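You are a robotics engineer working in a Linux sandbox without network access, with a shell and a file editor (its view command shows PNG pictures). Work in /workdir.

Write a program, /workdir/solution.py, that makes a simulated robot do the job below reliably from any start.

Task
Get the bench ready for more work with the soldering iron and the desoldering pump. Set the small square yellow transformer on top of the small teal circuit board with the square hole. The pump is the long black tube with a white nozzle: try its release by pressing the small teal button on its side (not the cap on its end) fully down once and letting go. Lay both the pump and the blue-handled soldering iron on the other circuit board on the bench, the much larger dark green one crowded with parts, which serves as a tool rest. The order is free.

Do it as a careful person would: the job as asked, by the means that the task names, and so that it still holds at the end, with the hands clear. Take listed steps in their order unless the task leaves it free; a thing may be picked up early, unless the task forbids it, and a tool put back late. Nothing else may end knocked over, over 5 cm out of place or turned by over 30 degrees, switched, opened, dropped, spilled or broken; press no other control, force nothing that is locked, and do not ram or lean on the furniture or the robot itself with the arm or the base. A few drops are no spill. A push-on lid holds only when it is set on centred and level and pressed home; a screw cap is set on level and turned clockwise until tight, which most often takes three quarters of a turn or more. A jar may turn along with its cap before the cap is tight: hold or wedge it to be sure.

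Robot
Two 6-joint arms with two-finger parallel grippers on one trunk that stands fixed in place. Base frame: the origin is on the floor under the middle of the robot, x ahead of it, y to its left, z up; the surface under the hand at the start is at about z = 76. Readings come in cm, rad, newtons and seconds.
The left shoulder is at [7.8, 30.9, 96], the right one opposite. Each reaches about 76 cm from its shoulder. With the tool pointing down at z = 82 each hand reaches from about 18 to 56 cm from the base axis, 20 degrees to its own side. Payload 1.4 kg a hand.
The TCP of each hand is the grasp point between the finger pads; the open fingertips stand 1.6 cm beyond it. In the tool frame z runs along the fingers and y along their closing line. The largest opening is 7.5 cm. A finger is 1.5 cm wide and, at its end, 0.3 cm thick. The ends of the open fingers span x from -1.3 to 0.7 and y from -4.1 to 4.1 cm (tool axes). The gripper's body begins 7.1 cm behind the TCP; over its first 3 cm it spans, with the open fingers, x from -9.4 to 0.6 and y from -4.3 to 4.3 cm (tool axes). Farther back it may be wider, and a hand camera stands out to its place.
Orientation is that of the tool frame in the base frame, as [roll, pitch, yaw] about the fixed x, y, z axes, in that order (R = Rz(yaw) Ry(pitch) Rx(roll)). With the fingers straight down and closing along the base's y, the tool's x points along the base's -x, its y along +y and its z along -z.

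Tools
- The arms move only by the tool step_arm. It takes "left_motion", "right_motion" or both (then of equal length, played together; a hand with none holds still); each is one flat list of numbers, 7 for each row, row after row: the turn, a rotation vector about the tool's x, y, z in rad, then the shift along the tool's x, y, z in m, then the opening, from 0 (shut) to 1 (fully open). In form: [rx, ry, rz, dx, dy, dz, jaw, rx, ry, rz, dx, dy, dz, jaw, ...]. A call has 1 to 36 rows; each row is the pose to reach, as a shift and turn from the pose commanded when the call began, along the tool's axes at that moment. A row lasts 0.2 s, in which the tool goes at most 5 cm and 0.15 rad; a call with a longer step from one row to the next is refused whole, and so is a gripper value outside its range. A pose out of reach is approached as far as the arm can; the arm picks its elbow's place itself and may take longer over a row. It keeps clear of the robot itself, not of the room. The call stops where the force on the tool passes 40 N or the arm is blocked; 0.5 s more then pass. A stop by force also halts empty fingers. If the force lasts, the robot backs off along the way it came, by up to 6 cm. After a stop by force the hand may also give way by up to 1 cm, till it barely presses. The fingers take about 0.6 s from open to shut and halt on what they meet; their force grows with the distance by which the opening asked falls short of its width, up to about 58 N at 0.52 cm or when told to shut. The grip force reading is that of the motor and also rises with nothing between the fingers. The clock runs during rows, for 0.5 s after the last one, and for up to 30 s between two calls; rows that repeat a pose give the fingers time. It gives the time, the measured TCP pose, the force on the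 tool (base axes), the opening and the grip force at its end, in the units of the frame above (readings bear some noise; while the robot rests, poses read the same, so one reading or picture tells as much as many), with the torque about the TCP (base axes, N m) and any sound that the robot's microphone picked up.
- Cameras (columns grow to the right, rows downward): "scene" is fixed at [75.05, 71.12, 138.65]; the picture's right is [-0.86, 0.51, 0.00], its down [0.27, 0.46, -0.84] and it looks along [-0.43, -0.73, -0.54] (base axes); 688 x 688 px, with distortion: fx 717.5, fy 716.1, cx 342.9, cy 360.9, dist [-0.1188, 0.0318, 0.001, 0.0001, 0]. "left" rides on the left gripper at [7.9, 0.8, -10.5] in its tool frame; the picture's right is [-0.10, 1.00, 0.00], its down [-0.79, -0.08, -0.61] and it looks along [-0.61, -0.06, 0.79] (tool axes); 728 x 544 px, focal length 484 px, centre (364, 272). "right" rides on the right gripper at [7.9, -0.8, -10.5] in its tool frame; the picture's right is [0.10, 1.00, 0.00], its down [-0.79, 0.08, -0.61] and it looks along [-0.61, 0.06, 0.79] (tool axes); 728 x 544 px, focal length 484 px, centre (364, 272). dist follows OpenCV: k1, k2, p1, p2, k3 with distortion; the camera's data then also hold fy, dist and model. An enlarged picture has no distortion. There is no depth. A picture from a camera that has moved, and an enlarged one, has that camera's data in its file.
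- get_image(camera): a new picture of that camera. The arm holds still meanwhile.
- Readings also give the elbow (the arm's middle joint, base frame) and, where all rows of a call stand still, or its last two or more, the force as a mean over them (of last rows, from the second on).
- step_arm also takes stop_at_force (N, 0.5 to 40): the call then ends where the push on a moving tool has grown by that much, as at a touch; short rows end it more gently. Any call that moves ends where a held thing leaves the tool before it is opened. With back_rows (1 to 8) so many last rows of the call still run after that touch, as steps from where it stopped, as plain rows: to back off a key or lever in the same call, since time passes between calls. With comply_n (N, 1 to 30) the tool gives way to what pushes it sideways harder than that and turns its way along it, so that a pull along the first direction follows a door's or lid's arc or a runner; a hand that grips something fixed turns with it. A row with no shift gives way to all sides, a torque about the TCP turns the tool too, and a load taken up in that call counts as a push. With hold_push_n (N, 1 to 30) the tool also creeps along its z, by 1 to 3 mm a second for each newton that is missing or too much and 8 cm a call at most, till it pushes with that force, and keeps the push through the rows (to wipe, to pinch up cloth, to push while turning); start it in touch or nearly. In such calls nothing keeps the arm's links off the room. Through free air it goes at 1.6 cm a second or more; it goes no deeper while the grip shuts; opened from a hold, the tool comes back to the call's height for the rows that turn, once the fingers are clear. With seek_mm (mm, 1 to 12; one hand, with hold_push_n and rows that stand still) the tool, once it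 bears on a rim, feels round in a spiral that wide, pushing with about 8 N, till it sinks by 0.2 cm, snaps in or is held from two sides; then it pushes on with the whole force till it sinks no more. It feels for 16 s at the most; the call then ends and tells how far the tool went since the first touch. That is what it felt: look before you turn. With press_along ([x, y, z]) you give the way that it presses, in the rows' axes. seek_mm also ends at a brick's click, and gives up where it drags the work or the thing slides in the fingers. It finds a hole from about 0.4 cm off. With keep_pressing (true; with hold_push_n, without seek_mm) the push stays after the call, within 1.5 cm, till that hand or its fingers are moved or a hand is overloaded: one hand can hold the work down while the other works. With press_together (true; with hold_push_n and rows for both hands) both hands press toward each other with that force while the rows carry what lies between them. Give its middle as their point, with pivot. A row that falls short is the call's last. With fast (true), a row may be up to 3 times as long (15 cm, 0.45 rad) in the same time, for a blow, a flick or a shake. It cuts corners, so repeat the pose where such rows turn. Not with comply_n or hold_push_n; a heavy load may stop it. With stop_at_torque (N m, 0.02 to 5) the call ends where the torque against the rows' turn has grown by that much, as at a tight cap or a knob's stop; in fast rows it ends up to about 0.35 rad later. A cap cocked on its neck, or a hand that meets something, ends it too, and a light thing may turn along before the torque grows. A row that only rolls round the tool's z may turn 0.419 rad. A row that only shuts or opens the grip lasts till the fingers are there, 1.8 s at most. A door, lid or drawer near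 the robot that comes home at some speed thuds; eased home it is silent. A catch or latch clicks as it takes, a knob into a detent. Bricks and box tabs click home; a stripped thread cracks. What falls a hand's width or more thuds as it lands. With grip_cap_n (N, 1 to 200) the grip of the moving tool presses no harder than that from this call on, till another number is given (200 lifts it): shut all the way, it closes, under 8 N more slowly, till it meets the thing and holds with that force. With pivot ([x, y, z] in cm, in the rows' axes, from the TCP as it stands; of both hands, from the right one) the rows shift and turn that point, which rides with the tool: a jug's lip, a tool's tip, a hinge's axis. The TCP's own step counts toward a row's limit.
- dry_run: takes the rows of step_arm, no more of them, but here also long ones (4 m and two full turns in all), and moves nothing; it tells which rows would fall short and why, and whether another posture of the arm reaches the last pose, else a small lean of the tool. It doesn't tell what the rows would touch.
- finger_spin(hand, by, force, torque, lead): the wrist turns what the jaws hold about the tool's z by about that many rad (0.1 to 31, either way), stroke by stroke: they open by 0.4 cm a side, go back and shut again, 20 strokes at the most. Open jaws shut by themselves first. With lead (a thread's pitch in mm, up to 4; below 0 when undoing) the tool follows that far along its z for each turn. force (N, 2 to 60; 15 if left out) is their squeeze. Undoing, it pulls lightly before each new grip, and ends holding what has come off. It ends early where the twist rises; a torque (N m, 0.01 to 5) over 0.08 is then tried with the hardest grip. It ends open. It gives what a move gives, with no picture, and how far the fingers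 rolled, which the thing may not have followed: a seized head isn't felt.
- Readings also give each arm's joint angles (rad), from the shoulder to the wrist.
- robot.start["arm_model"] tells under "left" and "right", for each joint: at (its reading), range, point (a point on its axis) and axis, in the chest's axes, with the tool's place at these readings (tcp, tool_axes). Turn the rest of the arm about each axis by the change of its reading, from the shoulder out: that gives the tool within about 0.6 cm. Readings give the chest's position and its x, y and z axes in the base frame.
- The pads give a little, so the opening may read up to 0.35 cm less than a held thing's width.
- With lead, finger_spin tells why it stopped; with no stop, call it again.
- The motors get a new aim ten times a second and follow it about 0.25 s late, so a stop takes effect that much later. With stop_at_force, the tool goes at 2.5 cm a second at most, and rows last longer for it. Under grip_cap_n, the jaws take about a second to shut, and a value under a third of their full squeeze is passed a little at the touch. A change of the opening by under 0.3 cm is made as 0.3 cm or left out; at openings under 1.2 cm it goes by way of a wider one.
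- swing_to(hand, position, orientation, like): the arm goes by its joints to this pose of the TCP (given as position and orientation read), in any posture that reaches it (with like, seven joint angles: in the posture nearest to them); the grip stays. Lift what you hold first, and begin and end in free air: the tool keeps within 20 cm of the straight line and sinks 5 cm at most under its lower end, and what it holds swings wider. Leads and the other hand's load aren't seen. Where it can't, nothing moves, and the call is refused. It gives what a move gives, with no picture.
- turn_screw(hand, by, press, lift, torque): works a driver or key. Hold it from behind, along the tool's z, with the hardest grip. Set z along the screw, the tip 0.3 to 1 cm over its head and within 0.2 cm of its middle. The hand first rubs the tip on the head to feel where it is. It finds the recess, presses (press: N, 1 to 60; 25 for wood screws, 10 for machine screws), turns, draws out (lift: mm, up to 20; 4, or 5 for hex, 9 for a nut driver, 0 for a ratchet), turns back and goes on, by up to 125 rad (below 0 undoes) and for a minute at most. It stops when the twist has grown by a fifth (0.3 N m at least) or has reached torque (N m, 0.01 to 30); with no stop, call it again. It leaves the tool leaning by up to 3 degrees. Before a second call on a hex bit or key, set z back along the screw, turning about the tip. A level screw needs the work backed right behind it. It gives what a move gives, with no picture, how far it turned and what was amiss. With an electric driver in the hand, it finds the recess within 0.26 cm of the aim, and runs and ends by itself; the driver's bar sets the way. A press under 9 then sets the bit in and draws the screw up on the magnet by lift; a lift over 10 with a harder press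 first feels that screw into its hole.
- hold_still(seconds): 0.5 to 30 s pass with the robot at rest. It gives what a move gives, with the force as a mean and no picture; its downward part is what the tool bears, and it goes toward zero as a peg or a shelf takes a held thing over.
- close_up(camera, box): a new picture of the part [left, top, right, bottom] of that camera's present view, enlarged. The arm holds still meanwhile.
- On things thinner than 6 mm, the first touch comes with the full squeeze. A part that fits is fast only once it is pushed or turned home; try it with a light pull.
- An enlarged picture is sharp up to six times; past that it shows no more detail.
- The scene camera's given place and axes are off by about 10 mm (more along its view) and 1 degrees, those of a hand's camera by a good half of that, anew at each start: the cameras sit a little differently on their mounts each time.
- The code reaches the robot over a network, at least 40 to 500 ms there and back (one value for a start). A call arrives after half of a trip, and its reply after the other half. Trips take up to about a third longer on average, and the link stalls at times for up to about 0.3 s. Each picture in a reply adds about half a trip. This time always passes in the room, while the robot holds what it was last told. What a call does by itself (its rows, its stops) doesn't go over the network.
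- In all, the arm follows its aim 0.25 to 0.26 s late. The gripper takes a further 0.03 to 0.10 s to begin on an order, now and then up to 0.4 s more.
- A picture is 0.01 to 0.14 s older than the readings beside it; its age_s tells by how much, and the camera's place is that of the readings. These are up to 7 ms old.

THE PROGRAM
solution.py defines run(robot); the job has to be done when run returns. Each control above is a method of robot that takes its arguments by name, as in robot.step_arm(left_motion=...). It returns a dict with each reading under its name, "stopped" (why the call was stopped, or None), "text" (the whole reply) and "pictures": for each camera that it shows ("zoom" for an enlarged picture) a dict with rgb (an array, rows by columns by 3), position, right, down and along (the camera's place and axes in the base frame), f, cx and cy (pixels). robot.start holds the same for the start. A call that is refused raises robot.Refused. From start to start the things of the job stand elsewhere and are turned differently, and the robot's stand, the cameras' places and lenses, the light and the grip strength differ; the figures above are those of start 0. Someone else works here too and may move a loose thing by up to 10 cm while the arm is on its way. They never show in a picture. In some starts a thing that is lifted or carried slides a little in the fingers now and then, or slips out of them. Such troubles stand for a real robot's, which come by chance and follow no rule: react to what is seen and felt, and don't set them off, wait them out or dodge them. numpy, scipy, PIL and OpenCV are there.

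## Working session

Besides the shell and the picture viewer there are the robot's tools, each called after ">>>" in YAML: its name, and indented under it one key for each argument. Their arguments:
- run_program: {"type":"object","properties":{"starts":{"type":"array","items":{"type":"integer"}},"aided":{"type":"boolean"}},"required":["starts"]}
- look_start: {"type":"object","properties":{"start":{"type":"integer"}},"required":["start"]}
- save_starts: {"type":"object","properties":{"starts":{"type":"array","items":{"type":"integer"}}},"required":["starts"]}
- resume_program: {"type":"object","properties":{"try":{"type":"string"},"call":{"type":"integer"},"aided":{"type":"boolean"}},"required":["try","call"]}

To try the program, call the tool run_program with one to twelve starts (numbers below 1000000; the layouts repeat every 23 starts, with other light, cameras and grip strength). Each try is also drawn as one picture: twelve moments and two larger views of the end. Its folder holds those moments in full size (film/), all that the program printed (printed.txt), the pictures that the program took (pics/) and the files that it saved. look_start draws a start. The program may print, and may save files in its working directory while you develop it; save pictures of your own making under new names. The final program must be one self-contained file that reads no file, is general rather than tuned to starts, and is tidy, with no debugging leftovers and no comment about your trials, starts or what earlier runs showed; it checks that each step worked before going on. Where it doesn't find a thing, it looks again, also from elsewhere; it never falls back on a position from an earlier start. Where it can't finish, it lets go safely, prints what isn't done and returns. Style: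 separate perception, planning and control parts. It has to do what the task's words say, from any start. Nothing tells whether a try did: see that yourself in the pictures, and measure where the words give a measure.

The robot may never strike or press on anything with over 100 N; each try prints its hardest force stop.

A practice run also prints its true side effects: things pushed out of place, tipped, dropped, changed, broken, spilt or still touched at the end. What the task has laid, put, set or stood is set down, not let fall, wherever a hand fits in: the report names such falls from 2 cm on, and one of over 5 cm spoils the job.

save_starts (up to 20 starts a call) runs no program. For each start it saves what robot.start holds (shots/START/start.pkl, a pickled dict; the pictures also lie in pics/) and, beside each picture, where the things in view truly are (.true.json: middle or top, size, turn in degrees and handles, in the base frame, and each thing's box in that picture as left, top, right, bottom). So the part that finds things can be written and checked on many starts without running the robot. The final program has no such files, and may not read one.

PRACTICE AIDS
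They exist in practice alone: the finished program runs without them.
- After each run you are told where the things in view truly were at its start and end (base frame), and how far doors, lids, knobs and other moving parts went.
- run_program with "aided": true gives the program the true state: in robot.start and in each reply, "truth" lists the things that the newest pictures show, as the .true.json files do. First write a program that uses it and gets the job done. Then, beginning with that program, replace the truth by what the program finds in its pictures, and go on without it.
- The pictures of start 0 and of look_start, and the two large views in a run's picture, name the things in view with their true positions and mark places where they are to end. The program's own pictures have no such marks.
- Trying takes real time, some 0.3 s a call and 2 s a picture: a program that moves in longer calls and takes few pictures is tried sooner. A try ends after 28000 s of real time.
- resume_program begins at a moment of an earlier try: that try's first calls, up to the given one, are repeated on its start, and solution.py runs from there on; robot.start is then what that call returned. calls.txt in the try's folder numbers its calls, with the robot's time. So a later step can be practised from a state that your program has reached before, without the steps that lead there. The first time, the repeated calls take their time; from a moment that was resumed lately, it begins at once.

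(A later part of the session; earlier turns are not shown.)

```bash
cd /workdir && cat src/20_camera.py
```

```text
# ----------------------------------------------------------------------------------------------
# Perception: pictures and calibration
# ----------------------------------------------------------------------------------------------

# Edges of a fully open finger in the tool frame, with the number of samples on each.
FINGER_EDGES = [
    ((0.52, 3.89, 1.60), (0.25, 3.80, 1.73), 4), ((0.25, 3.80, 1.73), (-0.80, 3.75, 1.45), 8),
    ((-0.80, 3.75, 1.45), (-4.32, 3.92, -2.56), 30), ((0.52, 3.89, 1.60), (0.53, 4.08, 1.54), 4),
    ((0.53, 4.08, 1.54), (0.55, 4.53, -1.17), 16), ((0.55, 4.53, -1.17), (0.58, 5.76, -4.20), 24),
    ((0.47, 4.08, -5.48), (-0.72, 4.12, -5.43), 10), ((0.50, 3.78, 0.59), (0.53, 4.10, -4.91), 16),
]
FINGER_HULL = np.array([(0.6, 3.7, 1.7), (0.6, 4.1, 1.7), (-0.9, 3.7, 1.6), (0.6, 6.2, -4.8),
                        (0.6, 6.3, -7.0), (0.6, 4.0, -7.0), (-7.5, 4.0, -6.0), (-7.5, 5.0, -6.0)])
PALM_HULL = np.array(list(itertools.product((0.8, -9.4), (-7.0, 7.0), (-6.0, -9.0))))
MIRROR = np.array([1.0, -1.0, 1.0])


def disc(radius):
    size = 2 * int(round(radius)) + 1
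    return cv2.getStructuringElement(cv2.MORPH_ELLIPSE, (size, size))


def sample(image, pixels, outside=0.0):
    return map_coordinates(image, [pixels[..., 1], pixels[..., 0]], order=1, cval=outside)


class View:
    """A hand camera's picture, placed in the base frame by the arm's calibration."""

    def __init__(self, picture, hand, model, angles, opening):
        self.rgb = np.ascontiguousarray(picture["rgb"])
        self.hand, self.model, self.angles, self.opening = hand, model, angles, opening
        self.focal = picture["f"]
        self.centre = np.array([picture["cx"], picture["cy"]]) - 0.5
        axes = np.array([picture["right"], picture["down"], picture["along"]]).T
        read_camera = pose_of(picture["position"], turn(turn_vector(axes)))
        self.read_mount = inverse(model.read_pose(angles)) @ read_camera
        self.place()

    def place(self):
        self.mount = self.read_mount @ self.model.mount_error
        self.tool = self.model.true_pose(self.angles)
        self.camera = self.tool @ self.mount
        self.eye = self.camera[:3, 3]

    def project(self, points, camera=None):
        local = transform(inverse(self.camera if camera is None else camera), points)
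        return local[..., :2] / np.maximum(local[..., 2:], 0.1) * self.focal + self.centre

    def local_rays(self, pixels):
        flat = (np.asarray(pixels, float) - self.centre) / self.focal
        return np.concatenate([flat, np.ones_like(flat[..., :1])], axis=-1)

    def on_level(self, pixels, z):
        """Where the pixels' rays meet the level z."""
        rays = self.local_rays(pixels) @ self.camera[:3, :3].T
        return self.eye + rays * (z - self.eye[2]) / np.minimum(rays[..., 2:], -1e-3)

    def from_above(self, image, corner, size, scale, z):
        """The image laid on the level z; rows run along x and columns along y from `corner`."""
        lens = np.array([[self.focal, 0, self.centre[0]], [0, self.focal, self.centre[1]], [0, 0, 1]])
        grid = np.column_stack([[0, 1 / scale, 0], [1 / scale, 0, 0], np.r_[corner[:2], z] - self.eye])
        warp = lens @ self.camera[:3, :3].T @ grid
        rows, columns = int(size[0] * scale), int(size[1] * scale)
        flat = cv2.warpPerspective(image, warp, (columns, rows), flags=cv2.WARP_INVERSE_MAP | cv2.INTER_LINEAR)
        depth = warp[2, 0] * np.arange(columns) + warp[2, 1] * np.arange(rows)[:, None] + warp[2, 2]
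        flat[depth < 2] = 0
        return flat

    @cached_property
    def free(self):
        """1 where the hand itself does not fill the picture."""
        mask = np.ones(self.rgb.shape[:2], np.uint8)
        finger = FINGER_HULL - [0, (FULL_OPENING - self.opening) / 2, 0]
        for hull in (finger, finger * MIRROR, PALM_HULL):
            cv2.fillConvexPoly(mask, cv2.convexHull(self.project(hull, self.mount).astype(np.int32)), 0)
        return cv2.erode(mask, disc(2))


def small_pose(values):
    return pose_of(values[:3], turn(values[3:] * DEG))


class FingerFit:
    """Finds the open fingers as the edges that all of a hand's pictures have in common."""

    def __init__(self, views):
        self.view = views[0]
        points = np.vstack([np.linspace(a, b, 2 * n + 1)[1::2] for a, b, n in FINGER_EDGES])
        tangents = np.vstack([[np.subtract(b, a)] * n for a, b, n in FINGER_EDGES])
        self.points, tangents = np.vstack([points, points * MIRROR]), np.vstack([tangents, tangents * MIRROR])
        edges = np.percentile([self.edge_strength(view) for view in views], 30, axis=0).astype(np.float32)
        ridges = cv2.GaussianBlur(edges, (0, 0), 1.5) - cv2.GaussianBlur(edges, (0, 0), 6)
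        wide = cv2.GaussianBlur(np.maximum(ridges, 0), (0, 0), 4)
        local = transform(inverse(self.view.read_mount), self.points[::2])
        shifts = np.array(list(itertools.product(np.arange(-2.1, 2.11, 0.15), repeat=3)))
        scores = sample(wide, self.view.project(local - shifts[:, None], np.eye(4))).mean(axis=1)
        self.error = np.r_[shifts[scores.argmax()], 0, 0, 0]
        for reach in (10, 7, 5, 4):
            mount = self.view.read_mount @ small_pose(self.error)
            pixels = self.view.project(self.points, mount)
            self.normals = unit(self.view.project(self.points + 0.01 * tangents, mount) - pixels)[:, ::-1] * [1, -1]
            steps = np.arange(-reach, reach + 0.1, 0.25)
            profile = sample(ridges, pixels[:, None] + self.normals[:, None] * steps[:, None])
            self.found = pixels + self.normals * steps[profile.argmax(axis=1), None]
            self.seen = profile.max(axis=1) > 0.05
            self.error = least_squares(self.misses, self.error, loss="soft_l1").x

    @staticmethod
    def edge_strength(view):
        image = np.log(cv2.GaussianBlur(view.rgb.astype(np.float32), (0, 0), 1.2) + 10)
        slope = np.sqrt((cv2.Sobel(image, -1, 1, 0) ** 2 + cv2.Sobel(image, -1, 0, 1) ** 2).sum(axis=2))
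        return slope / (slope + 0.3)

    def misses(self, error):
        pixels = self.view.project(self.points, self.view.read_mount @ small_pose(error))
        return np.r_[np.sum((pixels - self.found) * self.normals, axis=1) * self.seen, error / 0.45]


def bench_features(view):
    """Features of the picture laid flat: pixels, descriptors, places, and which are off the boards."""
    scale, span = 14, 60
    corner = view.eye + 20 * view.camera[:3, 2] - span / 2

    def flat(image):
        return view.from_above(image, corner, (span, span), scale, BENCH_Z)

    grey = cv2.createCLAHE(3, (6, 6)).apply(cv2.cvtColor(view.rgb, cv2.COLOR_RGB2GRAY))
    mask = cv2.erode(flat(view.free), disc(7))
    keys, descriptors = cv2.SIFT_create(1500, contrastThreshold=0.02).detectAndCompute(flat(grey), mask)
    if len(keys) < 20:
        return None
    places = np.array([[corner[0] + k.pt[1] / scale, corner[1] + k.pt[0] / scale, BENCH_Z] for k in keys])
    pixels = view.project(places)
    smooth = cv2.GaussianBlur(view.rgb.astype(np.float32), (0, 0), 3)
    green = cv2.dilate((smooth[..., 1] > 1.15 * smooth[..., 0]).astype(np.uint8), disc(25))
    return pixels, descriptors, places[:, :2], sample(green, pixels) == 0


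def match_views(views):
    """For features seen twice: both views' numbers, both rays, and whether it lies on the bench."""
    features, matcher, found = [bench_features(view) for view in views], cv2.BFMatcher(), []
    for i, j in itertools.combinations([n for n, f in enumerate(features) if f], 2):
        (pixels_i, marks_i, places_i, bare), (pixels_j, marks_j, places_j, _) = features[i], features[j]
        pairs = [(m.queryIdx, m.trainIdx) for m, second in matcher.knnMatch(marks_i, marks_j, k=2)
                 if m.distance < 0.78 * second.distance and norm(places_i[m.queryIdx] - places_j[m.trainIdx]) < 12]
        if len(pairs) < 12:
            continue
        a, b = np.array(pairs).T
        inliers = cv2.findHomography(places_i[a], places_j[b], cv2.RANSAC, 0.8)[1]
        kept = np.flatnonzero(inliers)
        if len(kept) < 10:
            continue
        for group in (kept[bare[a[kept]]], kept[~bare[a[kept]]]):
            found += [(i, j, views[i].local_rays(pixels_i[a[k]]), views[j].local_rays(pixels_j[b[k]]), bare[a[k]])
                      for k in group[::len(group) // 30 + 1]]
    return [np.array(column) for column in zip(*found)]


def calibrate(models, views):
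    """Fits joint offsets, sag and camera mounts so that all views agree on the bench top."""
    fingers = {hand: FingerFit([view for view in views if view.hand == hand]) for hand in HANDS}
    for view in views:
        view.model.mount_error = small_pose(fingers[view.hand].error)
        view.place()
    matches = match_views(views)
    if not matches or len(matches[0]) < 100:
        raise StepFailed("the hand cameras see too little of the bench")
    first, second, rays_first, rays_second, bare = matches
    torques = [view.model.gravity_torques(view.angles) for view in views]
    usual = np.array([0, 0, 0, 0, 0, 0, 0.04, 0.08, 0.7, 0, 0, 0])
    spread = np.array([1.5, 0.8, 0.8, 3.0, 2.0, 3.0, 0.04, 0.06, 0.3, 0.6, 0.6, 0.6])
    play = np.array([0, 0, 0, 0, 0.25 * DEG, 0])

    def adopt(values):
        for hand, own in zip(HANDS, values[:36].reshape(2, 18)):
            models[hand].offsets = own[:6] * DEG
            models[hand].softness = np.array([0, own[6], own[7], own[8], own[8], 0]) * DEG
            models[hand].base_shift = own[9:12]
            models[hand].mount_error = small_pose(own[12:])

    def camera_of(view, torque, loose):
        model = view.model
        tool = model.read_pose(view.angles + model.offsets + model.softness * torque + play * loose)
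        return moved(tool, model.base_shift) @ view.read_mount @ model.mount_error

    def on_bench(cameras, rays):
        slopes = np.einsum("nij,nj->ni", cameras[:, :3, :3], rays)
        slopes = slopes[:, :2] / np.maximum(-slopes[:, 2:], 0.1)
        heights = cameras[:, 2, 3] - BENCH_Z
        return cameras[:, :2, 3] + slopes * heights[:, None], slopes, heights * (1 + norm(slopes) ** 2) ** 0.75

    def misses(values, tolerance):
        adopt(values)
        cameras = np.array([camera_of(*given) for given in zip(views, torques, values[36:])])
        a, slope_a, range_a = on_bench(cameras[first], rays_first)
        b, slope_b, range_b = on_bench(cameras[second], rays_second)
        gap = (a - b) * (views[0].focal / np.hypot(range_a, range_b))[:, None]
        parallax = unit(slope_a - slope_b)
        pixels = np.r_[gap[:, 0] * parallax[:, 1] - gap[:, 1] * parallax[:, 0], np.sum(gap * parallax, axis=1)[bare]]
        parts = [0.7 * np.sign(pixels) * np.sqrt(np.log1p((pixels / tolerance) ** 2)), values[36:]]
        for hand, own in zip(HANDS, values[:36].reshape(2, 18)):
            parts += [(own[:12] - usual) / spread, np.arcsinh(fingers[hand].misses(own[12:]))]
        return np.concatenate(parts)

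    values = np.r_[usual, fingers["left"].error, usual, fingers["right"].error, np.zeros(len(views))]
    for tolerance in (15.0, 3.0, 0.7):
        values = least_squares(misses, values, args=(tolerance,), max_nfev=10, ftol=1e-4).x
    adopt(values)
    for view in views:
        view.place()
```

```bash
cd /workdir && cat src/30_find.py
```

```text
# ----------------------------------------------------------------------------------------------
# Perception: the things. A thing's pose has its x axis along its length.
# ----------------------------------------------------------------------------------------------

IRON, PUMP, TRANSFORMER = "soldering iron", "desoldering pump", "transformer"
GREEN_BOARD, TEAL_BOARD = "green board", "teal board"
SIZE = {IRON: np.array([21.8, 2.6, 2.2]), PUMP: np.array([20.0, 2.2, 2.2]),
        TRANSFORMER: np.array([3.0, 2.9, 1.3]), GREEN_BOARD: np.array([21.0, 17.0, 1.5]),
        TEAL_BOARD: np.array([11.5, 10.0, 1.7])}
GOALS = {IRON: GREEN_BOARD, PUMP: GREEN_BOARD, TRANSFORMER: TEAL_BOARD}
SURFACE = {GREEN_BOARD: 0.3, TEAL_BOARD: 1.7}
HOLE_MIDDLE = np.array([-1.6, 2.0, 0.85])
# The pump's x points to its nozzle and its z along the button; the iron's x points to its tip.
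CAP, BUTTON, NOZZLE = np.array([-9.0, 0, 0]), np.array([-2.92, 0, 1.3]), np.array([9.25, 0, 0])
PUMP_MARKS = [(CAP, "teal", 0.6, 2.6), (BUTTON, "teal", 0.1, 1.3), (NOZZLE, "white", 0.25, 2.0)]
# Rings round the iron's blue handle: place, radius, and how far to each side they are seen as blue.
HANDLE_RINGS = [(-8.0, 0.62, 1.05), (-7.0, 0.68, 1.5), (-2.0, 0.82, 1.5), (-1.0, 0.83, 1.05)]
WHEEL = np.array([-6.0, 0, 0.7])
IRON_RISE = 4 * DEG
CORNERS = np.array(list(itertools.product((-0.5, 0.5), repeat=3)))


@dataclass
class Blob:
    middle: np.ndarray
    area: float
    outline: np.ndarray
    cut: np.ndarray


class Colours:
    """A view's colour masks and their blobs. The hand's own grey gives the white balance."""

    def __init__(self, view, teal_depth=50):
        self.view, self.found = view, {}
        hand = np.median(view.rgb[cv2.dilate(view.free, np.ones((51, 51), np.uint8)) == 0][::7], axis=0) + 1
        gains = np.clip(hand[1] / hand, 0.8, 1.1).astype(np.float32)
        red, green, blue = (cv2.GaussianBlur(view.rgb.astype(np.float32), (0, 0), 0.9) * gains).transpose(2, 0, 1)
        self.grey = (red + green + blue) / 3
        yellow = (red > 0.83 * green) & (red < 1.08 * green) & (green > 70) & (green > 1.07 * blue) & (red > blue)
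        masks = {
            "greenish": (green > 1.14 * red + 3) & (blue < 1.15 * green) & (blue > 0.7 * green),
            "teal": (green > np.maximum(1.7 * red, red + teal_depth)) & (blue < 1.2 * green) & (blue > 0.93 * green),
            "shiny": (green > 100) & (green > red) & (blue > 0.82 * green) & (blue < 1.03 * green),
            "pale": (green > 110) & (red > 0.8 * green),
            "white": (green > 130) & (red > 0.85 * green) & (blue > 0.8 * green),
            "blue": (blue > 1.35 * green) & (blue > 1.7 * red) & (blue > 70),
            "yellow": yellow,
            "deep yellow": yellow & (green > 1.17 * blue),
            "dark": (green < 135) & (red < 1.02 * blue + 1) & (red > 0.85 * green - 2) & (blue < 1.3 * green + 3),
            "bench": (red > 1.08 * blue) & (red > 0.93 * green),
        }
        self.masks = {colour: mask & view.free for colour, mask in masks.items()}

    def blobs(self, colour, close=0, open_=1):
        if (colour, close, open_) not in self.found:
            mask = cv2.morphologyEx(self.masks[colour], cv2.MORPH_CLOSE, disc(close))
            mask = cv2.morphologyEx(mask, cv2.MORPH_OPEN, disc(open_)) & self.view.free
            inner = cv2.erode(self.view.free, disc(2), borderValue=0)
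            blobs = []
            for contour in cv2.findContours(mask, cv2.RETR_LIST, cv2.CHAIN_APPROX_NONE)[0]:
                moments, outline = cv2.moments(contour), contour[:, 0]
                if moments["m00"] > 8 and cv2.contourArea(contour, True) < 0:
                    middle = np.array([moments["m10"], moments["m01"]]) / moments["m00"]
                    cut = inner[outline[:, 1], outline[:, 0]] == 0
                    blobs.append(Blob(middle, moments["m00"] + len(outline) / 2, outline.astype(float), cut))
            self.found[colour, close, open_] = blobs
        return self.found[colour, close, open_]

    def pixel_size(self, point):
        return max(transform(inverse(self.view.camera), point)[2], 1.0) / self.view.focal

    def sized(self, blobs, z, least, most):
        """The blobs that would be of this area (cm2) on the level z, with their places there."""
        places = [self.view.on_level(blob.middle, z) for blob in blobs]
        return [(blob, place) for blob, place in zip(blobs, places)
                if least < blob.area * self.pixel_size(place) ** 2 < most and norm(place - self.view.eye) < 55]


def share(sights, colour, points, unseen=0.0):
    """The share of the points in view that have this colour; it tends to `unseen` if few are in view."""
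    hits, seen = unseen, 1.0
    for sight in sights:
        pixels = sight.view.project(points)
        hits = hits + sample(sight.masks[colour], pixels).sum(axis=-1)
        seen = seen + sample(sight.view.free, pixels).sum(axis=-1)
    return hits / seen


def strip(start, end, across):
    """Points on two lines beside a thing's axis, in its own frame."""
    return np.vstack([np.linspace([start, side, 0], [end, side, 0], 12) for side in (-across, across)])


def nudged(pose, change):
    """The pose shifted along the base's axes, turned about z, tipped, and rolled about its length."""
    across = unit(np.cross(UP, pose[:3, 0]))
    rotation = turn(UP * change[3]) @ turn(across * change[4]) @ pose[:3, :3] @ turn([change[5], 0, 0])
    return pose_of(pose[:3, 3] + change[:3], rotation)


def refine(guess, spread, misses):
    """The pose near `guess` that makes `misses` least; `spread` tells how far it may be off."""
    fit = least_squares(lambda change: np.r_[misses(nudged(guess, change * spread)), change],
                        np.zeros(6), loss="soft_l1", max_nfev=30)
    return nudged(guess, fit.x * spread)


def outline_misses(sight, blobs, points):
    """How far (cm) the points' outline lies from that of the blobs, in each of 16 directions."""
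    outline, cut = np.vstack([b.outline for b in blobs]), np.concatenate([b.cut for b in blobs])
    slant = yaw_of(np.linalg.svd(outline - outline.mean(axis=0), full_matrices=False)[2][0])
    angles = slant + np.arange(16) * np.pi / 8
    directions = np.array([np.cos(angles), np.sin(angles)])
    extents = outline @ directions
    misses = (sight.view.project(points) @ directions).max(axis=0) - extents.max(axis=0) - 0.5
    hidden = (cut[:, None] & (extents > extents.max(axis=0) - 2)).any(axis=0)
    return np.where(hidden, np.minimum(misses, 0), misses) * sight.pixel_size(points.mean(axis=0))


def best_of(candidates, least):
    score, pose = max(candidates, key=lambda candidate: candidate[0], default=(-np.inf, None))
    return pose if score >= least else None


def distinct(poses, distance, angle):
    kept = []
    for pose in poses:
        if all(norm(pose[:3, 3] - other[:3, 3]) > distance or norm(pose[:3, 0] - other[:3, 0]) > angle
               for other in kept):
            kept.append(pose)
    return kept


def pump_marks(sights, pose, gate):
    """The blobs that show the cap, the button and the nozzle of a pump near this pose."""
    marks = []
    for sight, (index, (spot, colour, least, most)) in itertools.product(sights, enumerate(PUMP_MARKS)):
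        point = transform(pose, spot * [1, 1, 0 if gate > BUTTON[2] else 1])
        size, pixel = sight.pixel_size(point), sight.view.project(point)
        blobs = [b for b in sight.blobs(colour) if least < b.area * size ** 2 < most and b.cut.mean() < 0.1]
        blob = min(blobs, key=lambda b: norm(b.middle - pixel), default=None)
        if blob and norm(blob.middle - pixel) * size < gate:
            marks.append((index, sight, blob.middle, size))
    return marks


def guess_pump(sights, z):
    guesses = []
    for sight, roll in itertools.product(sights, (0, -105 * DEG, 105 * DEG)):
        rolled = pose_of(rotation=turn([roll, 0, 0]))
        spots = transform(rolled, [CAP, BUTTON, NOZZLE])
        seen = [[place for _, place in sight.sized(sight.blobs(colour), z + spot[2], least, most)]
                for spot, (_, colour, least, most) in zip(spots, PUMP_MARKS)]
        for i, j in itertools.combinations(range(3), 2):
            span = spots[j] - spots[i]
            for a, b in itertools.product(seen[i], seen[j]):
                if abs(norm(b - a) - norm(span)) < 0.8 + 0.07 * norm(span):
                    guess = level_pose(a, yaw_of(b - a) - yaw_of(span)) @ pose_of(-spots[i])
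                    guesses.append((share([sight], "dark", transform(guess, strip(-2.5, 7, 0.6))), guess @ rolled))
    guesses.sort(key=lambda guess: -guess[0])
    return distinct([guess for black, guess in guesses if black > 0.5], 0.7, 0.07)[:12]


def fit_pump(sights, guess, spread):
    """How well (about 0 to 1) a pump near the guess explains the views, and its pose."""
    def misses(pose):
        return np.concatenate([(sight.view.project(transform(pose, PUMP_MARKS[index][0])) - pixel) * size / 0.06
                               for index, sight, pixel, size in marks])

    pose = guess
    for gate in (1.9, 0.5):
        marks = pump_marks(sights, pose, gate)
        if not marks:
            return 0.0, guess
        pose = refine(guess, spread, misses)
    marks = pump_marks(sights, pose, 0.4)
    spots = transform(pose, [CAP, BUTTON, NOZZLE])
    in_view = sum(int(sample(sight.view.free, sight.view.project(spots)).sum()) for sight in sights)
    black = share(sights, "dark", transform(levelled(pose), strip(-1.5, 7, 0.4)))
    beside = share(sights, "dark", transform(levelled(pose), strip(-1.5, 7, 2.4)))
    kinds = len({mark[0] for mark in marks})
    return 0.1 * kinds + 0.4 * len(marks) / max(in_view, 1) + 1.3 * black - 0.3 * beside - 1, pose


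def iron_likeness(sights, poses):
    """For each pose, how much the colours along it are those of the iron (1 at best)."""
    def part(colour, points, unseen):
        return share(sights, colour, points @ poses[:, :3, :3].transpose(0, 2, 1) + poses[:, None, :3, 3], unseen)

    blue = part("blue", strip(-7.6, -1.4, 0.25) + 0.35 * UP, 0.0)
    grip = part("dark", strip(-0.4, 3.0, 0.35) + 0.4 * UP, 0.6)
    shaft = 1 - part("bench", strip(5.5, 9.0, 0.1), 0.3) - part("greenish", strip(5.5, 9.0, 0.1), 0.0)
    wheel = 1 - part("blue", WHEEL + strip(-0.25, 0.25, 0.3), 0.5)
    return 0.7 * blue + 0.45 * grip + 0.15 * shaft + 0.15 * wheel - 0.4


def guess_iron(sights, z):
    guesses = []
    for sight in sights:
        for _, place in sight.sized(sight.blobs("blue", close=2), z, 2.5, 22):
            poses = np.array([level_pose(place + ahead * heading(yaw), yaw)
                              for yaw in np.arange(0, 360, 6) * DEG for ahead in (2.5, 3.5, 4.5, 6.0)])
            likeness = iron_likeness([sight], poses)
            guesses.append((likeness.max(), poses[likeness.argmax()]))
    guesses.sort(key=lambda guess: -guess[0])
    poses = distinct([guess for likeness, guess in guesses if likeness > 0.45], 1.5, 0.3)[:5]
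    reverse = level_pose((HANDLE_RINGS[0][0] + HANDLE_RINGS[-1][0], 0, 0), np.pi)
    return [nudged(pose @ way, [0, 0, 0, 0, -IRON_RISE, 0]) for pose in poses for way in (np.eye(4), reverse)]


def handle_points(pose, eye):
    """The part of the blue handle's surface that faces a camera at `eye`."""
    towards = transform(inverse(pose), eye)
    return transform(pose, [(x, radius * np.cos(angle), radius * np.sin(angle)) for x, radius, arc in HANDLE_RINGS
                            for angle in np.arctan2(towards[2], towards[1]) + np.linspace(-arc, arc, 13)])


def handle_blobs(sight, pose):
    """The blue blobs that lie along the handle of an iron near this pose."""
    axis = transform(pose, strip(HANDLE_RINGS[0][0], HANDLE_RINGS[-1][0], 0))
    size, pixels = sight.pixel_size(axis.mean(axis=0)), sight.view.project(axis)
    blobs = [b for b in sight.blobs("blue", close=2)
             if b.area * size ** 2 > 0.5 and norm(pixels - b.middle).min() * size < 1.3]
    return blobs if sum(b.area for b in blobs) * size ** 2 > 2.5 else []


def fit_iron(sights, guess, spread):
    """How well (about 0 to 1) an iron near the guess explains the views, and its pose."""
    def misses(pose):
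        return np.concatenate([outline_misses(s, blobs, handle_points(pose, s.view.eye)) for s, blobs in shown]) / 0.1

    shown = [(sight, blobs) for sight in sights for blobs in [handle_blobs(sight, guess)] if blobs]
    if not shown:
        return 0.0, guess
    pose = refine(guess, spread, misses)
    return iron_likeness(sights, pose[None])[0] - 0.1 * np.mean(np.minimum(abs(misses(pose)), 6)), pose


def transformer_blobs(sight):
    return sight.blobs("yellow", close=1, open_=5) + sight.blobs("deep yellow", close=3, open_=5)


def guess_transformer(sights, z):
    guesses = []
    for sight in sights:
        for blob, place in sight.sized(transformer_blobs(sight), z, 6.0, 19):
            if blob.cut.mean() < 0.15:
                poses = [level_pose(place, yaw) for yaw in np.arange(0, 90, 10) * DEG]
                misses = [outline_misses(sight, [blob], transform(pose, CORNERS * SIZE[TRANSFORMER])) for pose in poses]
                guesses.append(poses[np.std(misses, axis=1).argmin()])
    return distinct(guesses, 0.7, 2.0)


def pin_contrast(sights, pose):
    """How striped the picture is beyond the two ends of the transformer, where its pins would be."""
    contrasts = [0.0]
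    for sight, end in itertools.product(sights, (-1, 1)):
        spots = [[[end * x, y, -0.1] for y in np.linspace(-1.1, 1.1, 34)] for x in np.linspace(1.7, 2.5, 7)]
        pixels = sight.view.project(transform(pose, spots))
        body = cv2.convexHull(sight.view.project(transform(pose, CORNERS * SIZE[TRANSFORMER])).astype(np.float32))
        clear = [cv2.pointPolygonTest(body, tuple(line[17]), True) < -1 for line in pixels]
        grey = np.log(sample(sight.grey, pixels) + 20)[clear & (sample(sight.view.free, pixels) > 0).all(axis=1)]
        if len(grey):
            ripple = abs(2 * grey[:, 4:-4] - grey[:, :-8] - grey[:, 8:])
            contrasts.append(np.median(ripple, axis=1).max())
    return max(contrasts)


def fit_transformer(sights, guess, spread):
    """How well (about 0 to 1) a transformer near the guess explains the views, and its pose."""
    def outline(sight, blob, pose):
        return outline_misses(sight, [blob], transform(pose, CORNERS * (SIZE[TRANSFORMER] - 0.1)))

    def misses(pose):
        return np.concatenate([outline(sight, blob, pose) for sight, blob in shown.items()]) / 0.08

    shown = {}
    for sight in sights:
        size, pixel = sight.pixel_size(guess[:3, 3]), sight.view.project(guess[:3, 3])
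        blobs = [b for b in transformer_blobs(sight)
                 if norm(b.middle - pixel) * size < 1.8 and 4 < b.area * size ** 2 < 20]
        if blobs:
            shown[sight] = min(blobs, key=lambda blob: abs(outline(sight, blob, guess).mean()))
    if not shown:
        return 0.0, guess
    pose = refine(guess, spread, misses)
    pale = share(sights, "pale", transform(pose, strip(-1.0, 1.0, 0.8) + [0, 0, 0.5]))
    score = pale - 0.3 * np.mean(abs(misses(pose))) - 0.2 * (len(shown) < min(2, len(sights)))
    return score, max(pose, pose @ level_pose((0, 0, 0), np.pi / 2), key=lambda turned: pin_contrast(shown, turned))


FINDERS = {IRON: (guess_iron, fit_iron), PUMP: (guess_pump, fit_pump), TRANSFORMER: (guess_transformer, fit_transformer)}
SPREAD = {IRON: np.array([2, 2, 0.5, 0.3, 0.03, 1e-3]), PUMP: np.array([3, 3, 0.5, 0.5, 0.04, 1.5]),
          TRANSFORMER: np.array([1, 1, 0.6, 0.3, 1e-3, 1e-3])}
BENCH_TRUST = {IRON: 0.05, PUMP: 0.3, TRANSFORMER: 0.02}
LEAST_SCORE = 0.35


def lies_on(thing, board_name, board, margin=0.0):
    """Whether the thing's middle is over the board, at least `margin` from its edges."""
    return board_name in SURFACE and all(
        abs(transform(inverse(board), thing[:3, 3])[:2]) < SIZE[board_name][:2] / 2 - margin)


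def find_thing(name, sights, places, least):
    """The thing's pose as these views show it, on the bench or on a board, or None."""
    guess, fit = FINDERS[name]
    guesses = [pose for floor in (0.1, 1.4) for pose in guess(sights, BENCH_Z + floor + SIZE[name][2] / 2)]
    guesses += [places[name]] if name in places else []
    pose = best_of([fit(sights, pose, SPREAD[name]) for pose in guesses], least)
    if pose is not None and pose[2, 3] < BENCH_Z + SIZE[name][2] / 2 + 0.8 and not any(
            lies_on(pose, other, place) for other, place in places.items()):
        lying = moved(pose, (BENCH_Z + 0.1 + SIZE[name][2] / 2 - pose[2, 3]) * UP)
        pose = fit(sights, lying, SPREAD[name] * [1, 1, BENCH_TRUST[name], 1, 1, 1])[1]
    return pose


def track_thing(name, sight, pose):
    """The thing's pose in one view, if it still lies within about a centimetre of `pose`, or None."""
    seen = best_of([FINDERS[name][1]([sight], pose, SPREAD[name] * [0.2, 0.2, 0.03, 0.06, 0.1, 0.2])], 0.2)
    if seen is None or norm(seen[:3, 3] - pose[:3, 3]) > 1.3:
        return None
    turned = yaw_of(seen[:3, 0]) - yaw_of(pose[:3, 0])
    return seen @ level_pose((0, 0, 0), wrap(turned, np.pi / 2) - turned)


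def shows_body(name, sight, pose):
    """Whether a view from too near to show the whole thing has its colour where its middle should be."""
    colour, start, end = {IRON: ("dark", -0.4, 3.0), PUMP: ("dark", 0.0, 6.0), TRANSFORMER: ("pale", -1.0, 1.0)}[name]
    return share([sight], colour, transform(levelled(pose), strip(start, end, 0.35) + 0.4 * UP), 1.0) > 0.5


def measure_held_pump(views, expected):
    """The pose of the pump in the other hand, or None unless two views show its button."""
    fits = []
    for teal_depth in (35, 50, 22):
        sights = [Colours(view, teal_depth) for view in views]
        pose = fit_pump(sights, expected, np.array([0.6, 0.6, 0.6, 0.05, 0.05, 0.5]))[1]
        marks = [mark[0] for mark in pump_marks(sights, pose, 0.3)]
        fits.append((marks.count(1) + 0.15 * marks.count(0), pose))
    return best_of(fits, 2)


def cord_share(sights, name, pose, along):
    """How much of the places where the fingers would come down beside the thing is taken by the black cord."""
    side = SIZE[name][1] / 2
    spots = np.vstack([strip(along - 1, along + 1, side + gap) for gap in (0.5, 0.9)])
    steepest = max(sights, key=lambda sight: -abs(unit(sight.view.eye - pose[:3, 3]) @ levelled(pose)[:3, 1]))
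    return share([steepest], "dark", transform(levelled(pose), spots))


def is_in_place(name, places):
    pose, board = places[name], GOALS[name]
    ends = [pose @ pose_of((end * SIZE[name][0], 0, 0)) for end in (-0.33, 0.33)]
    return (lies_on(pose, board, places[board], 2.0) and all(lies_on(end, board, places[board]) for end in ends)
            and pose[2, 3] > BENCH_Z + SURFACE[board] + SIZE[name][2] / 2 - 0.6)


class BoardMap:
    """A top view of where the pictures show a board and where they show something else."""

    SCALE, CORNER, SPAN, RIM = 2.5, np.array([8.0, -65.0]), (70, 130), 1.5

    def __init__(self, name, sights):
        self.name, self.sights, layers = name, sights, 0
        z = BENCH_Z + SURFACE[name]
        for sight in sights:
            masks = np.dstack([sight.masks[colour] for colour in ("greenish", "shiny", "bench")] + [sight.view.free])
            masks = cv2.blur(masks.astype(np.float32), (5, 5))
            layers = layers + sight.view.from_above(masks, self.CORNER, self.SPAN, self.SCALE, z)
        self.seen = (layers[..., 3] > 0.9).astype(np.float32)
        greenish, shiny, bench = (layers[..., :3] / np.maximum(layers[..., 3:], 0.9)).transpose(2, 0, 1)
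        shiny = shiny * cv2.dilate((greenish > 0.3).astype(np.uint8), disc(3 * self.SCALE))
        teal = cv2.morphologyEx(cv2.morphologyEx(shiny, cv2.MORPH_CLOSE, disc(1)), cv2.MORPH_OPEN, disc(4))
        green = cv2.morphologyEx(np.minimum(2 * greenish, 1), cv2.MORPH_CLOSE, disc(4)) * (1 - bench)
        if name == TEAL_BOARD:
            self.inside, self.outside = teal + np.maximum(teal, green) - 1, 1 - teal - np.maximum(teal, green)
        else:
            self.inside, self.outside = 1.5 * green - 0.5 - 0.5 * bench - teal, 1 - 2 * green * (1 - teal)

    def scores(self, yaw):
        """How well the board fits at this yaw with its middle in each cell, and how much of it is in view."""
        def mean(layer, weights):
            return cv2.filter2D(layer * self.seen, -1, weights / weights.sum(), borderType=cv2.BORDER_CONSTANT)

        steps = np.arange(-40, 41) / self.SCALE
        grid = np.stack(np.meshgrid(steps, steps, indexing="ij"), axis=-1)
        beyond = (abs(grid @ turn([0, 0, yaw])[:2, :2]) - SIZE[self.name][:2] / 2).max(axis=-1)
        body = np.clip(0.5 - beyond * self.SCALE, 0, 1)
        rim = np.clip(0.5 - (beyond - self.RIM) * self.SCALE, 0, 1) - body
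        return 0.6 * mean(self.inside, body) + 0.4 * mean(self.outside, rim), 0.6 * mean(1, body) + 0.4 * mean(1, rim)

    def find(self, least):
        """The board's pose, or None."""
        candidates = []
        for yaw in np.arange(0, 180, 2) * DEG:
            scores = self.scores(yaw)[0]
            cell = np.unravel_index(scores.argmax(), scores.shape)
            position = np.r_[self.CORNER + np.array(cell) / self.SCALE, BENCH_Z + SIZE[self.name][2] / 2]
            candidates.append((scores[cell], level_pose(position, yaw)))
        pose = best_of(candidates, least)
        if pose is None or self.name != TEAL_BOARD:
            return pose
        hole = HOLE_MIDDLE + strip(-0.8, 0.8, 0.8)
        turns = [pose @ level_pose((0, 0, 0), quarter * np.pi / 2) for quarter in range(4)]
        return min(turns, key=lambda turned: sum(share(self.sights, colour, transform(turned, hole), 0.4)
                                                 for colour in ("shiny", "greenish")))

    def agrees_with(self, pose):
        """Whether no place near the pose fits clearly better."""
        scores, in_view = self.scores(yaw_of(pose[:3, 0]))
        cell = tuple(np.round((pose[:2, 3] - self.CORNER) * self.SCALE).astype(int))
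        misfit = (in_view - scores) / np.maximum(in_view, 0.05)
        return misfit[cell] < 0.6 and misfit[cell] < cv2.erode(misfit, disc(4 * self.SCALE))[cell] + 0.1
```

```bash
cd /workdir && cat src/40_plan.py
```

```text
# ----------------------------------------------------------------------------------------------
# Planning
# ----------------------------------------------------------------------------------------------

GRIP_WIDTH = {IRON: 1.85, PUMP: 2.2, TRANSFORMER: 2.9}
APPROACH_GAP = 2.0
PAD_MIDDLE = -0.5
TIP_CLEARANCE = 0.2
HOVER = 3.5
MEETING_OPENING = 5.0
CARRY_HEIGHT = 4.5
TRAVEL_HEIGHT = 6.0
TOOL_LANE = 2.7
TRANSFORMER_SPOT = np.array([1.2, -1.2, 0.0])


@cache
def hand_balls(opening):
    """Balls (x, y, z, radius) in the tool frame that cover the fingers, the hand and its camera."""
    balls = []
    for z, radius in ((1.45, 0.22), (0.5, 0.35), (-0.7, 0.45), (-2.0, 0.65), (-3.6, 0.95), (-5.5, 1.25)):
        for x in np.linspace(0.55 - 0.7 * radius, 0.88 * z - 2.1 + 0.7 * radius, 4):
            balls += [(x, side * (opening / 2 + radius), z, radius) for side in (-1, 1)]
    balls += [(x, y, -8.5, 2.2) for x in (-1.4, -4.4, -7.4) for y in (-5, -2.5, 0, 2.5, 5)]
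    balls += [(-4.4, 0, -12, 3.8), (-4.4, 0, -16.5, 5.5), (-4.4, 0, -20, 5.5), (-4.4, 0, -24, 5.0)]
    return np.array(balls + [(3.5, 0, -11, 1.0), (8.3, 0, -11, 1.8)])


def placed(tool, balls):
    return np.column_stack([transform(tool, balls[:, :3]), balls[:, 3]])


def gap_to_things(balls, places):
    gaps = [norm(np.maximum(abs(transform(inverse(levelled(pose)), balls[:, :3])) - SIZE[name] / 2, 0)) - balls[:, 3]
            for name, pose in places.items()]
    return np.min(gaps, initial=np.inf)


def gap_to_bench(balls):
    return (balls[:, 2] - balls[:, 3]).min() - BENCH_Z


def gap_between(first, second):
    return (norm(first[:, None, :3] - second[:, :3]) - first[:, None, 3] - second[:, 3]).min()


def without(places, *names):
    return {name: pose for name, pose in places.items() if name not in names}


def steps(first, last, step):
    """Angles from `first` to `last` degrees."""
    return np.arange(first, last + step / 2, step) * DEG


def strain(model, tool):
    """A cost that grows as the hand turns from the way its arm points."""
    return 0.3 * (wrap(tool_angles(tool)[0] - model.bearing(tool[:3, 3])) / (90 * DEG)) ** 4


def cheapest(what, options, *surcharges):
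    """The best option, led by its whole cost. Options begin with a first cost, to which the surcharges add."""
    queue = sorted((option[0], index, 0) for index, option in enumerate(options))
    while queue and queue[0][0] < np.inf:
        cost, index, paid = heapq.heappop(queue)
        if paid == len(surcharges):
            return (cost, *options[index][1:])
        heapq.heappush(queue, (cost + surcharges[paid](*options[index][1:]), index, paid + 1))
    raise StepFailed(f"there is no way to {what}")


def only_if(condition):
    return 0.0 if condition else np.inf


def cost_of(plan, *arguments):
    try:
        return plan(*arguments)[0]
    except StepFailed:
        return np.inf


@dataclass(frozen=True)
class Grip:
    """Where a hand takes a thing: how far along it, facing its front or back, how it leans and how deep it goes."""

    along: float
    facing: float
    pitch: float
    roll: float
    depth: float = 0.0

    @cached_property
    def pose(self):
        """The tool's pose in the thing's frame."""
        return self.on(np.eye(4))

    def on(self, thing):
        """The tool's pose on a lying thing."""
        pad = tool_pose(transform(thing, [self.along, 0, 0]), yaw_of(thing[:3, 0]) + self.facing, self.pitch, self.roll)
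        return pad @ pose_of((-PAD_MIDDLE, 0, -self.depth))

    def deepest(self, name, opening):
        """This grip with the fingertips just over what the thing lies on."""
        tips = placed(replace(self, depth=0.0).pose, hand_balls(opening)[:8])
        rise = TIP_CLEARANCE - SIZE[name][2] / 2 - (tips[:, 2] - tips[:, 3]).min()
        return replace(self, depth=rise / np.cos(self.pitch) / np.cos(self.roll))


def raised(tool, name, held):
    """The tool's pose straight above or below, with the held thing at carrying height."""
    return moved(tool, (BENCH_Z + CARRY_HEIGHT + SIZE[name][2] / 2 - (tool @ held)[2, 3]) * UP)


def plan_rise(model, tool, height=TRAVEL_HEIGHT):
    """The pose to which a low hand is drawn up so that all of it is this high over the bench."""
    low = max(0, height - gap_to_bench(placed(tool, hand_balls(FULL_OPENING))))
    poses = (moved(backed(tool, back * low), low * (1 + back * tool[2, 2]) * UP) for back in (0.5, 1.0, 0.0))
    return next((pose for pose in poses if model.reaches(pose, slack=0)), tool)


def plan_vantages(model, target, distance, turns):
    """Poses from which the hand's camera sees the target just above the fingers."""
    poses = []
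    ahead = pose_of(np.array([-7.9, 0, 10.5]) - distance * np.array([-np.sin(29 * DEG), 0, np.cos(29 * DEG)]))
    for turned in turns:
        for lean in sorted(steps(-20, 45, 5), key=abs):
            pose = tool_pose(target, model.bearing(target) + turned, lean * np.cos(turned), -lean * np.sin(turned)) @ ahead
            pose = moved(pose, max(0, TRAVEL_HEIGHT - gap_to_bench(placed(pose, hand_balls(FULL_OPENING)))) * UP)
            if model.reaches(pose):
                poses.append(pose)
                break
    return poses


def plan_glances(model, tool):
    """Poses at the same height from which a loaded hand's camera sees the surroundings."""
    poses = [moved(tool, distance * heading(tool_angles(tool)[0] + way))
             for distance, way in ((9, 100 * DEG), (10, 180 * DEG), (9, 260 * DEG))]
    return [pose for pose in poses if model.reaches(pose)]


def plan_inspection(model, tool, pump, attempt):
    """Poses a little behind a grip on the held pump from which the camera sees its cap and its button."""
    ahead = np.sign(pump[:3, 0] @ tool[:3, 0]) * -pump[:3, 0]
    level = moved(tool, (transform(pump, BUTTON) - tool[:3, 3]) @ ahead * ahead + attempt * pump[:3, 2])
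    poses = [moved(backed(level, back + attempt), shift * ahead + rise * UP)
             for back, shift, rise in ((8, -3, 5), (8, -4, 1), (5, -1, 0))]
    return [pose for pose in poses if model.reaches(pose)]


def plan_grasp(models, name, places, spots, to_press):
    """The hand and grip for a lying thing; `spots` gives the cost of each place along it."""
    thing, opening = places[name], GRIP_WIDTH[name] + APPROACH_GAP
    others = {other: pose for other, pose in without(places, name).items() if not lies_on(thing, other, pose, 0)}
    balls, options = hand_balls(opening), []
    for facing, pitch, roll in itertools.product((0, np.pi), steps(-20, 40, 5), steps(-30, 30, 5)):
        shape = Grip(0.0, facing, pitch, roll).deepest(name, opening)
        for along, cost in spots.items():
            grip = replace(shape, along=along)
            tool = grip.on(thing)
            cost += (pitch / (30 * DEG)) ** 2 + (roll / (12 * DEG)) ** 2
            cost += 5 * max(0, 0.5 - gap_to_things(placed(tool, balls), others))
            options += [(cost + strain(model, tool) + 0.3 * (hand == "left"), hand, grip)
                        for hand, model in models.items() if model.may_reach(tool)]

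    @cache
    def next_step(hand, grip):
        if not to_press:
            return cost_of(plan_set_down, models[hand], name, grip, places)
        held = inverse(grip.on(thing)) @ thing
        return cost_of(plan_meeting, models, hand, None, held, button_grips(), places)

    def reach(hand, grip):
        tool = grip.on(thing)
        return only_if(models[hand].reaches(tool, backed(tool, HOVER), moved(tool, CARRY_HEIGHT * UP)))

    def outlook(hand, grip):
        plain = Grip(min(spots, key=spots.get), grip.facing, 0.0 if to_press else grip.pitch, 0.0)
        return np.clip(next_step(hand, plain) - 1.0, 0, 20)

    def proof(hand, grip):
        return max(0, next_step(hand, grip) - outlook(hand, grip) - 1.5)

    return cheapest(f"grasp the {name}", options, outlook, reach, proof)[1:]


def resting_places(name, places):
    """Poses in which the thing may lie on its board, with their costs."""
    board = places[GOALS[name]]
    board = moved(board, (BENCH_Z + SURFACE[GOALS[name]] + SIZE[name][2] / 2 - board[2, 3]) * UP)
    if name == TRANSFORMER:
        return [(0.0, board @ level_pose(TRANSFORMER_SPOT, yaw)) for yaw in steps(0, 345, 15)]
    body, options = np.column_stack([strip(-10, 10, 0)[:12], np.full(12, 1.1)]), []
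    for yaw, lane in itertools.product(steps(0, 345, 15), TOOL_LANE * np.linspace(-1.75, 1.75, 15)):
        pose = board @ level_pose((0, 0, 0), yaw) @ pose_of((0, lane, 0))
        cost = 3 * abs(np.sin(yaw)) + 0.8 * abs(abs(lane) - TOOL_LANE)
        cost += 4 * max(0, 2.4 - gap_to_things(placed(pose, body), without(places, name, *SURFACE)))
        if name == IRON:
            start = yaw_of(places[IRON][:3, 0])
            cost += abs(wrap(yaw_of(pose[:3, 0]) - start)) / np.pi + 0.7 * pose[1, 0]
            cost += 0.1 * (pose[:3, 3] - board[:3, 3]) @ [-1, 1, 0]
        options.append((cost, pose))
    return options


def plan_set_down(model, name, grip, places):
    """The cost of laying the held thing on its board, and the tool's pose when it lies on the board's face."""
    options = []
    shapes = [replace(grip, roll=roll).deepest(name, GRIP_WIDTH[name]) for roll in steps(-30, 30, 6)]
    for (cost, pose), shape in itertools.product(resting_places(name, places), shapes):
        tool = pose @ shape.pose
        if cost < 8 and model.may_reach(tool):
            options.append((cost + (shape.roll / (18 * DEG)) ** 2 + strain(model, tool), tool))
    return cheapest(f"set the {name} down", options, lambda tool: only_if(model.reaches(tool, moved(tool, 5 * UP))))


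def hands_clear(holder, helper, gap):
    """Whether the helper's open hand comes to its pose without getting nearer than `gap` to the holder's."""
    own, other = placed(holder, hand_balls(GRIP_WIDTH[PUMP])), hand_balls(MEETING_OPENING)
    return min(gap_between(own, placed(backed(helper, back), other)) for back in (0, 2, 4)) > gap


def plan_meeting(models, hand, now, held, grips, places):
    """The cost, the pose in which this hand holds the pump out to the other, and the other's grip.

    `now` is a pose that the hand may keep, `held` the pump's pose in its frame; `grips` come with their costs.
    """
    holder, helper = models[hand], models[OTHER[hand]]
    own, other = hand_balls(GRIP_WIDTH[PUMP]), hand_balls(MEETING_OPENING)
    grips = [(cost, grip) for cost, grip in grips
             if (held @ grip.pose)[2, 2] < 0.15 and hands_clear(np.eye(4), held @ grip.pose, 0.7)]
    stations = [] if now is None else [now]
    for x, yaw, roll, height in itertools.product((45, 40, 50), steps(-60, 60, 15), steps(-88, 88, 8), (0, 1, 2.5, 4.5)):
        tool = tool_pose((0, 0, 0), yaw, np.arcsin(np.sign(-held[0, 0]) * held[2, 0]), roll)
        stations.append(moved(raised(tool, PUMP, held), [x - (tool @ held)[0, 3], -(tool @ held)[1, 3], height]))
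    options = []
    for index, station in enumerate(stations):
        pump = station @ held
        base = 0.6 * (station is not now) + pump[1, 0] ** 2 + max(0, station[2, 3] - raised(station, PUMP, held)[2, 3] - 0.5)
        for cost, grip in grips if holder.may_reach(station) else []:
            tool = pump @ grip.pose
            if tool[2, 2] < 0.15 and helper.may_reach(tool):
                options.append((base + cost + 2 * (1 + station[2, 2]) ** 2 + 2 * (1 + tool[2, 2]) ** 2, index, grip))

    def clear(balls):
        return min(gap_to_bench(balls) - 1.0, gap_to_things(balls, without(places, PUMP))) > 0.7

    @cache
    def can_hold(index):
        return clear(placed(stations[index], own)) and holder.reaches(stations[index], slack=0.15)

    def surcharge(index, grip):
        tool = stations[index] @ held @ grip.pose
        return only_if(can_hold(index) and clear(placed(tool, other))
                       and helper.reaches(tool, backed(tool, 2 * HOVER), slack=0.2))

    cost, index, grip = cheapest("bring both hands to the pump", options, surcharge)
    return cost, stations[index], grip


def button_grips():
    """Grips, in the pump's frame, with one pad on the button and the other on the tube behind it."""
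    return [((pitch / (30 * DEG)) ** 2, Grip(BUTTON[0], facing, pitch, roll, 0.4))
            for facing, pitch, roll in itertools.product((0, np.pi), steps(0, 30, 15), (-np.pi / 2, np.pi / 2))]


def takeover_grips(model, places):
    """Grips, in the pump's frame, near its middle, from which this arm can lay it on its board."""
    grips = []
    for (facing, along), pitch in itertools.product(((0, -0.3), (np.pi, 0.8)), steps(0, 30, 15)):
        cost = (pitch / (30 * DEG)) ** 2 + cost_of(plan_set_down, model, PUMP, Grip(along, facing, pitch, 0.0), places)
        if cost < np.inf:
            grips += [(cost, Grip(along, facing, pitch, roll, 0.85)) for roll in steps(-90, 90, 30)]
    return grips
```

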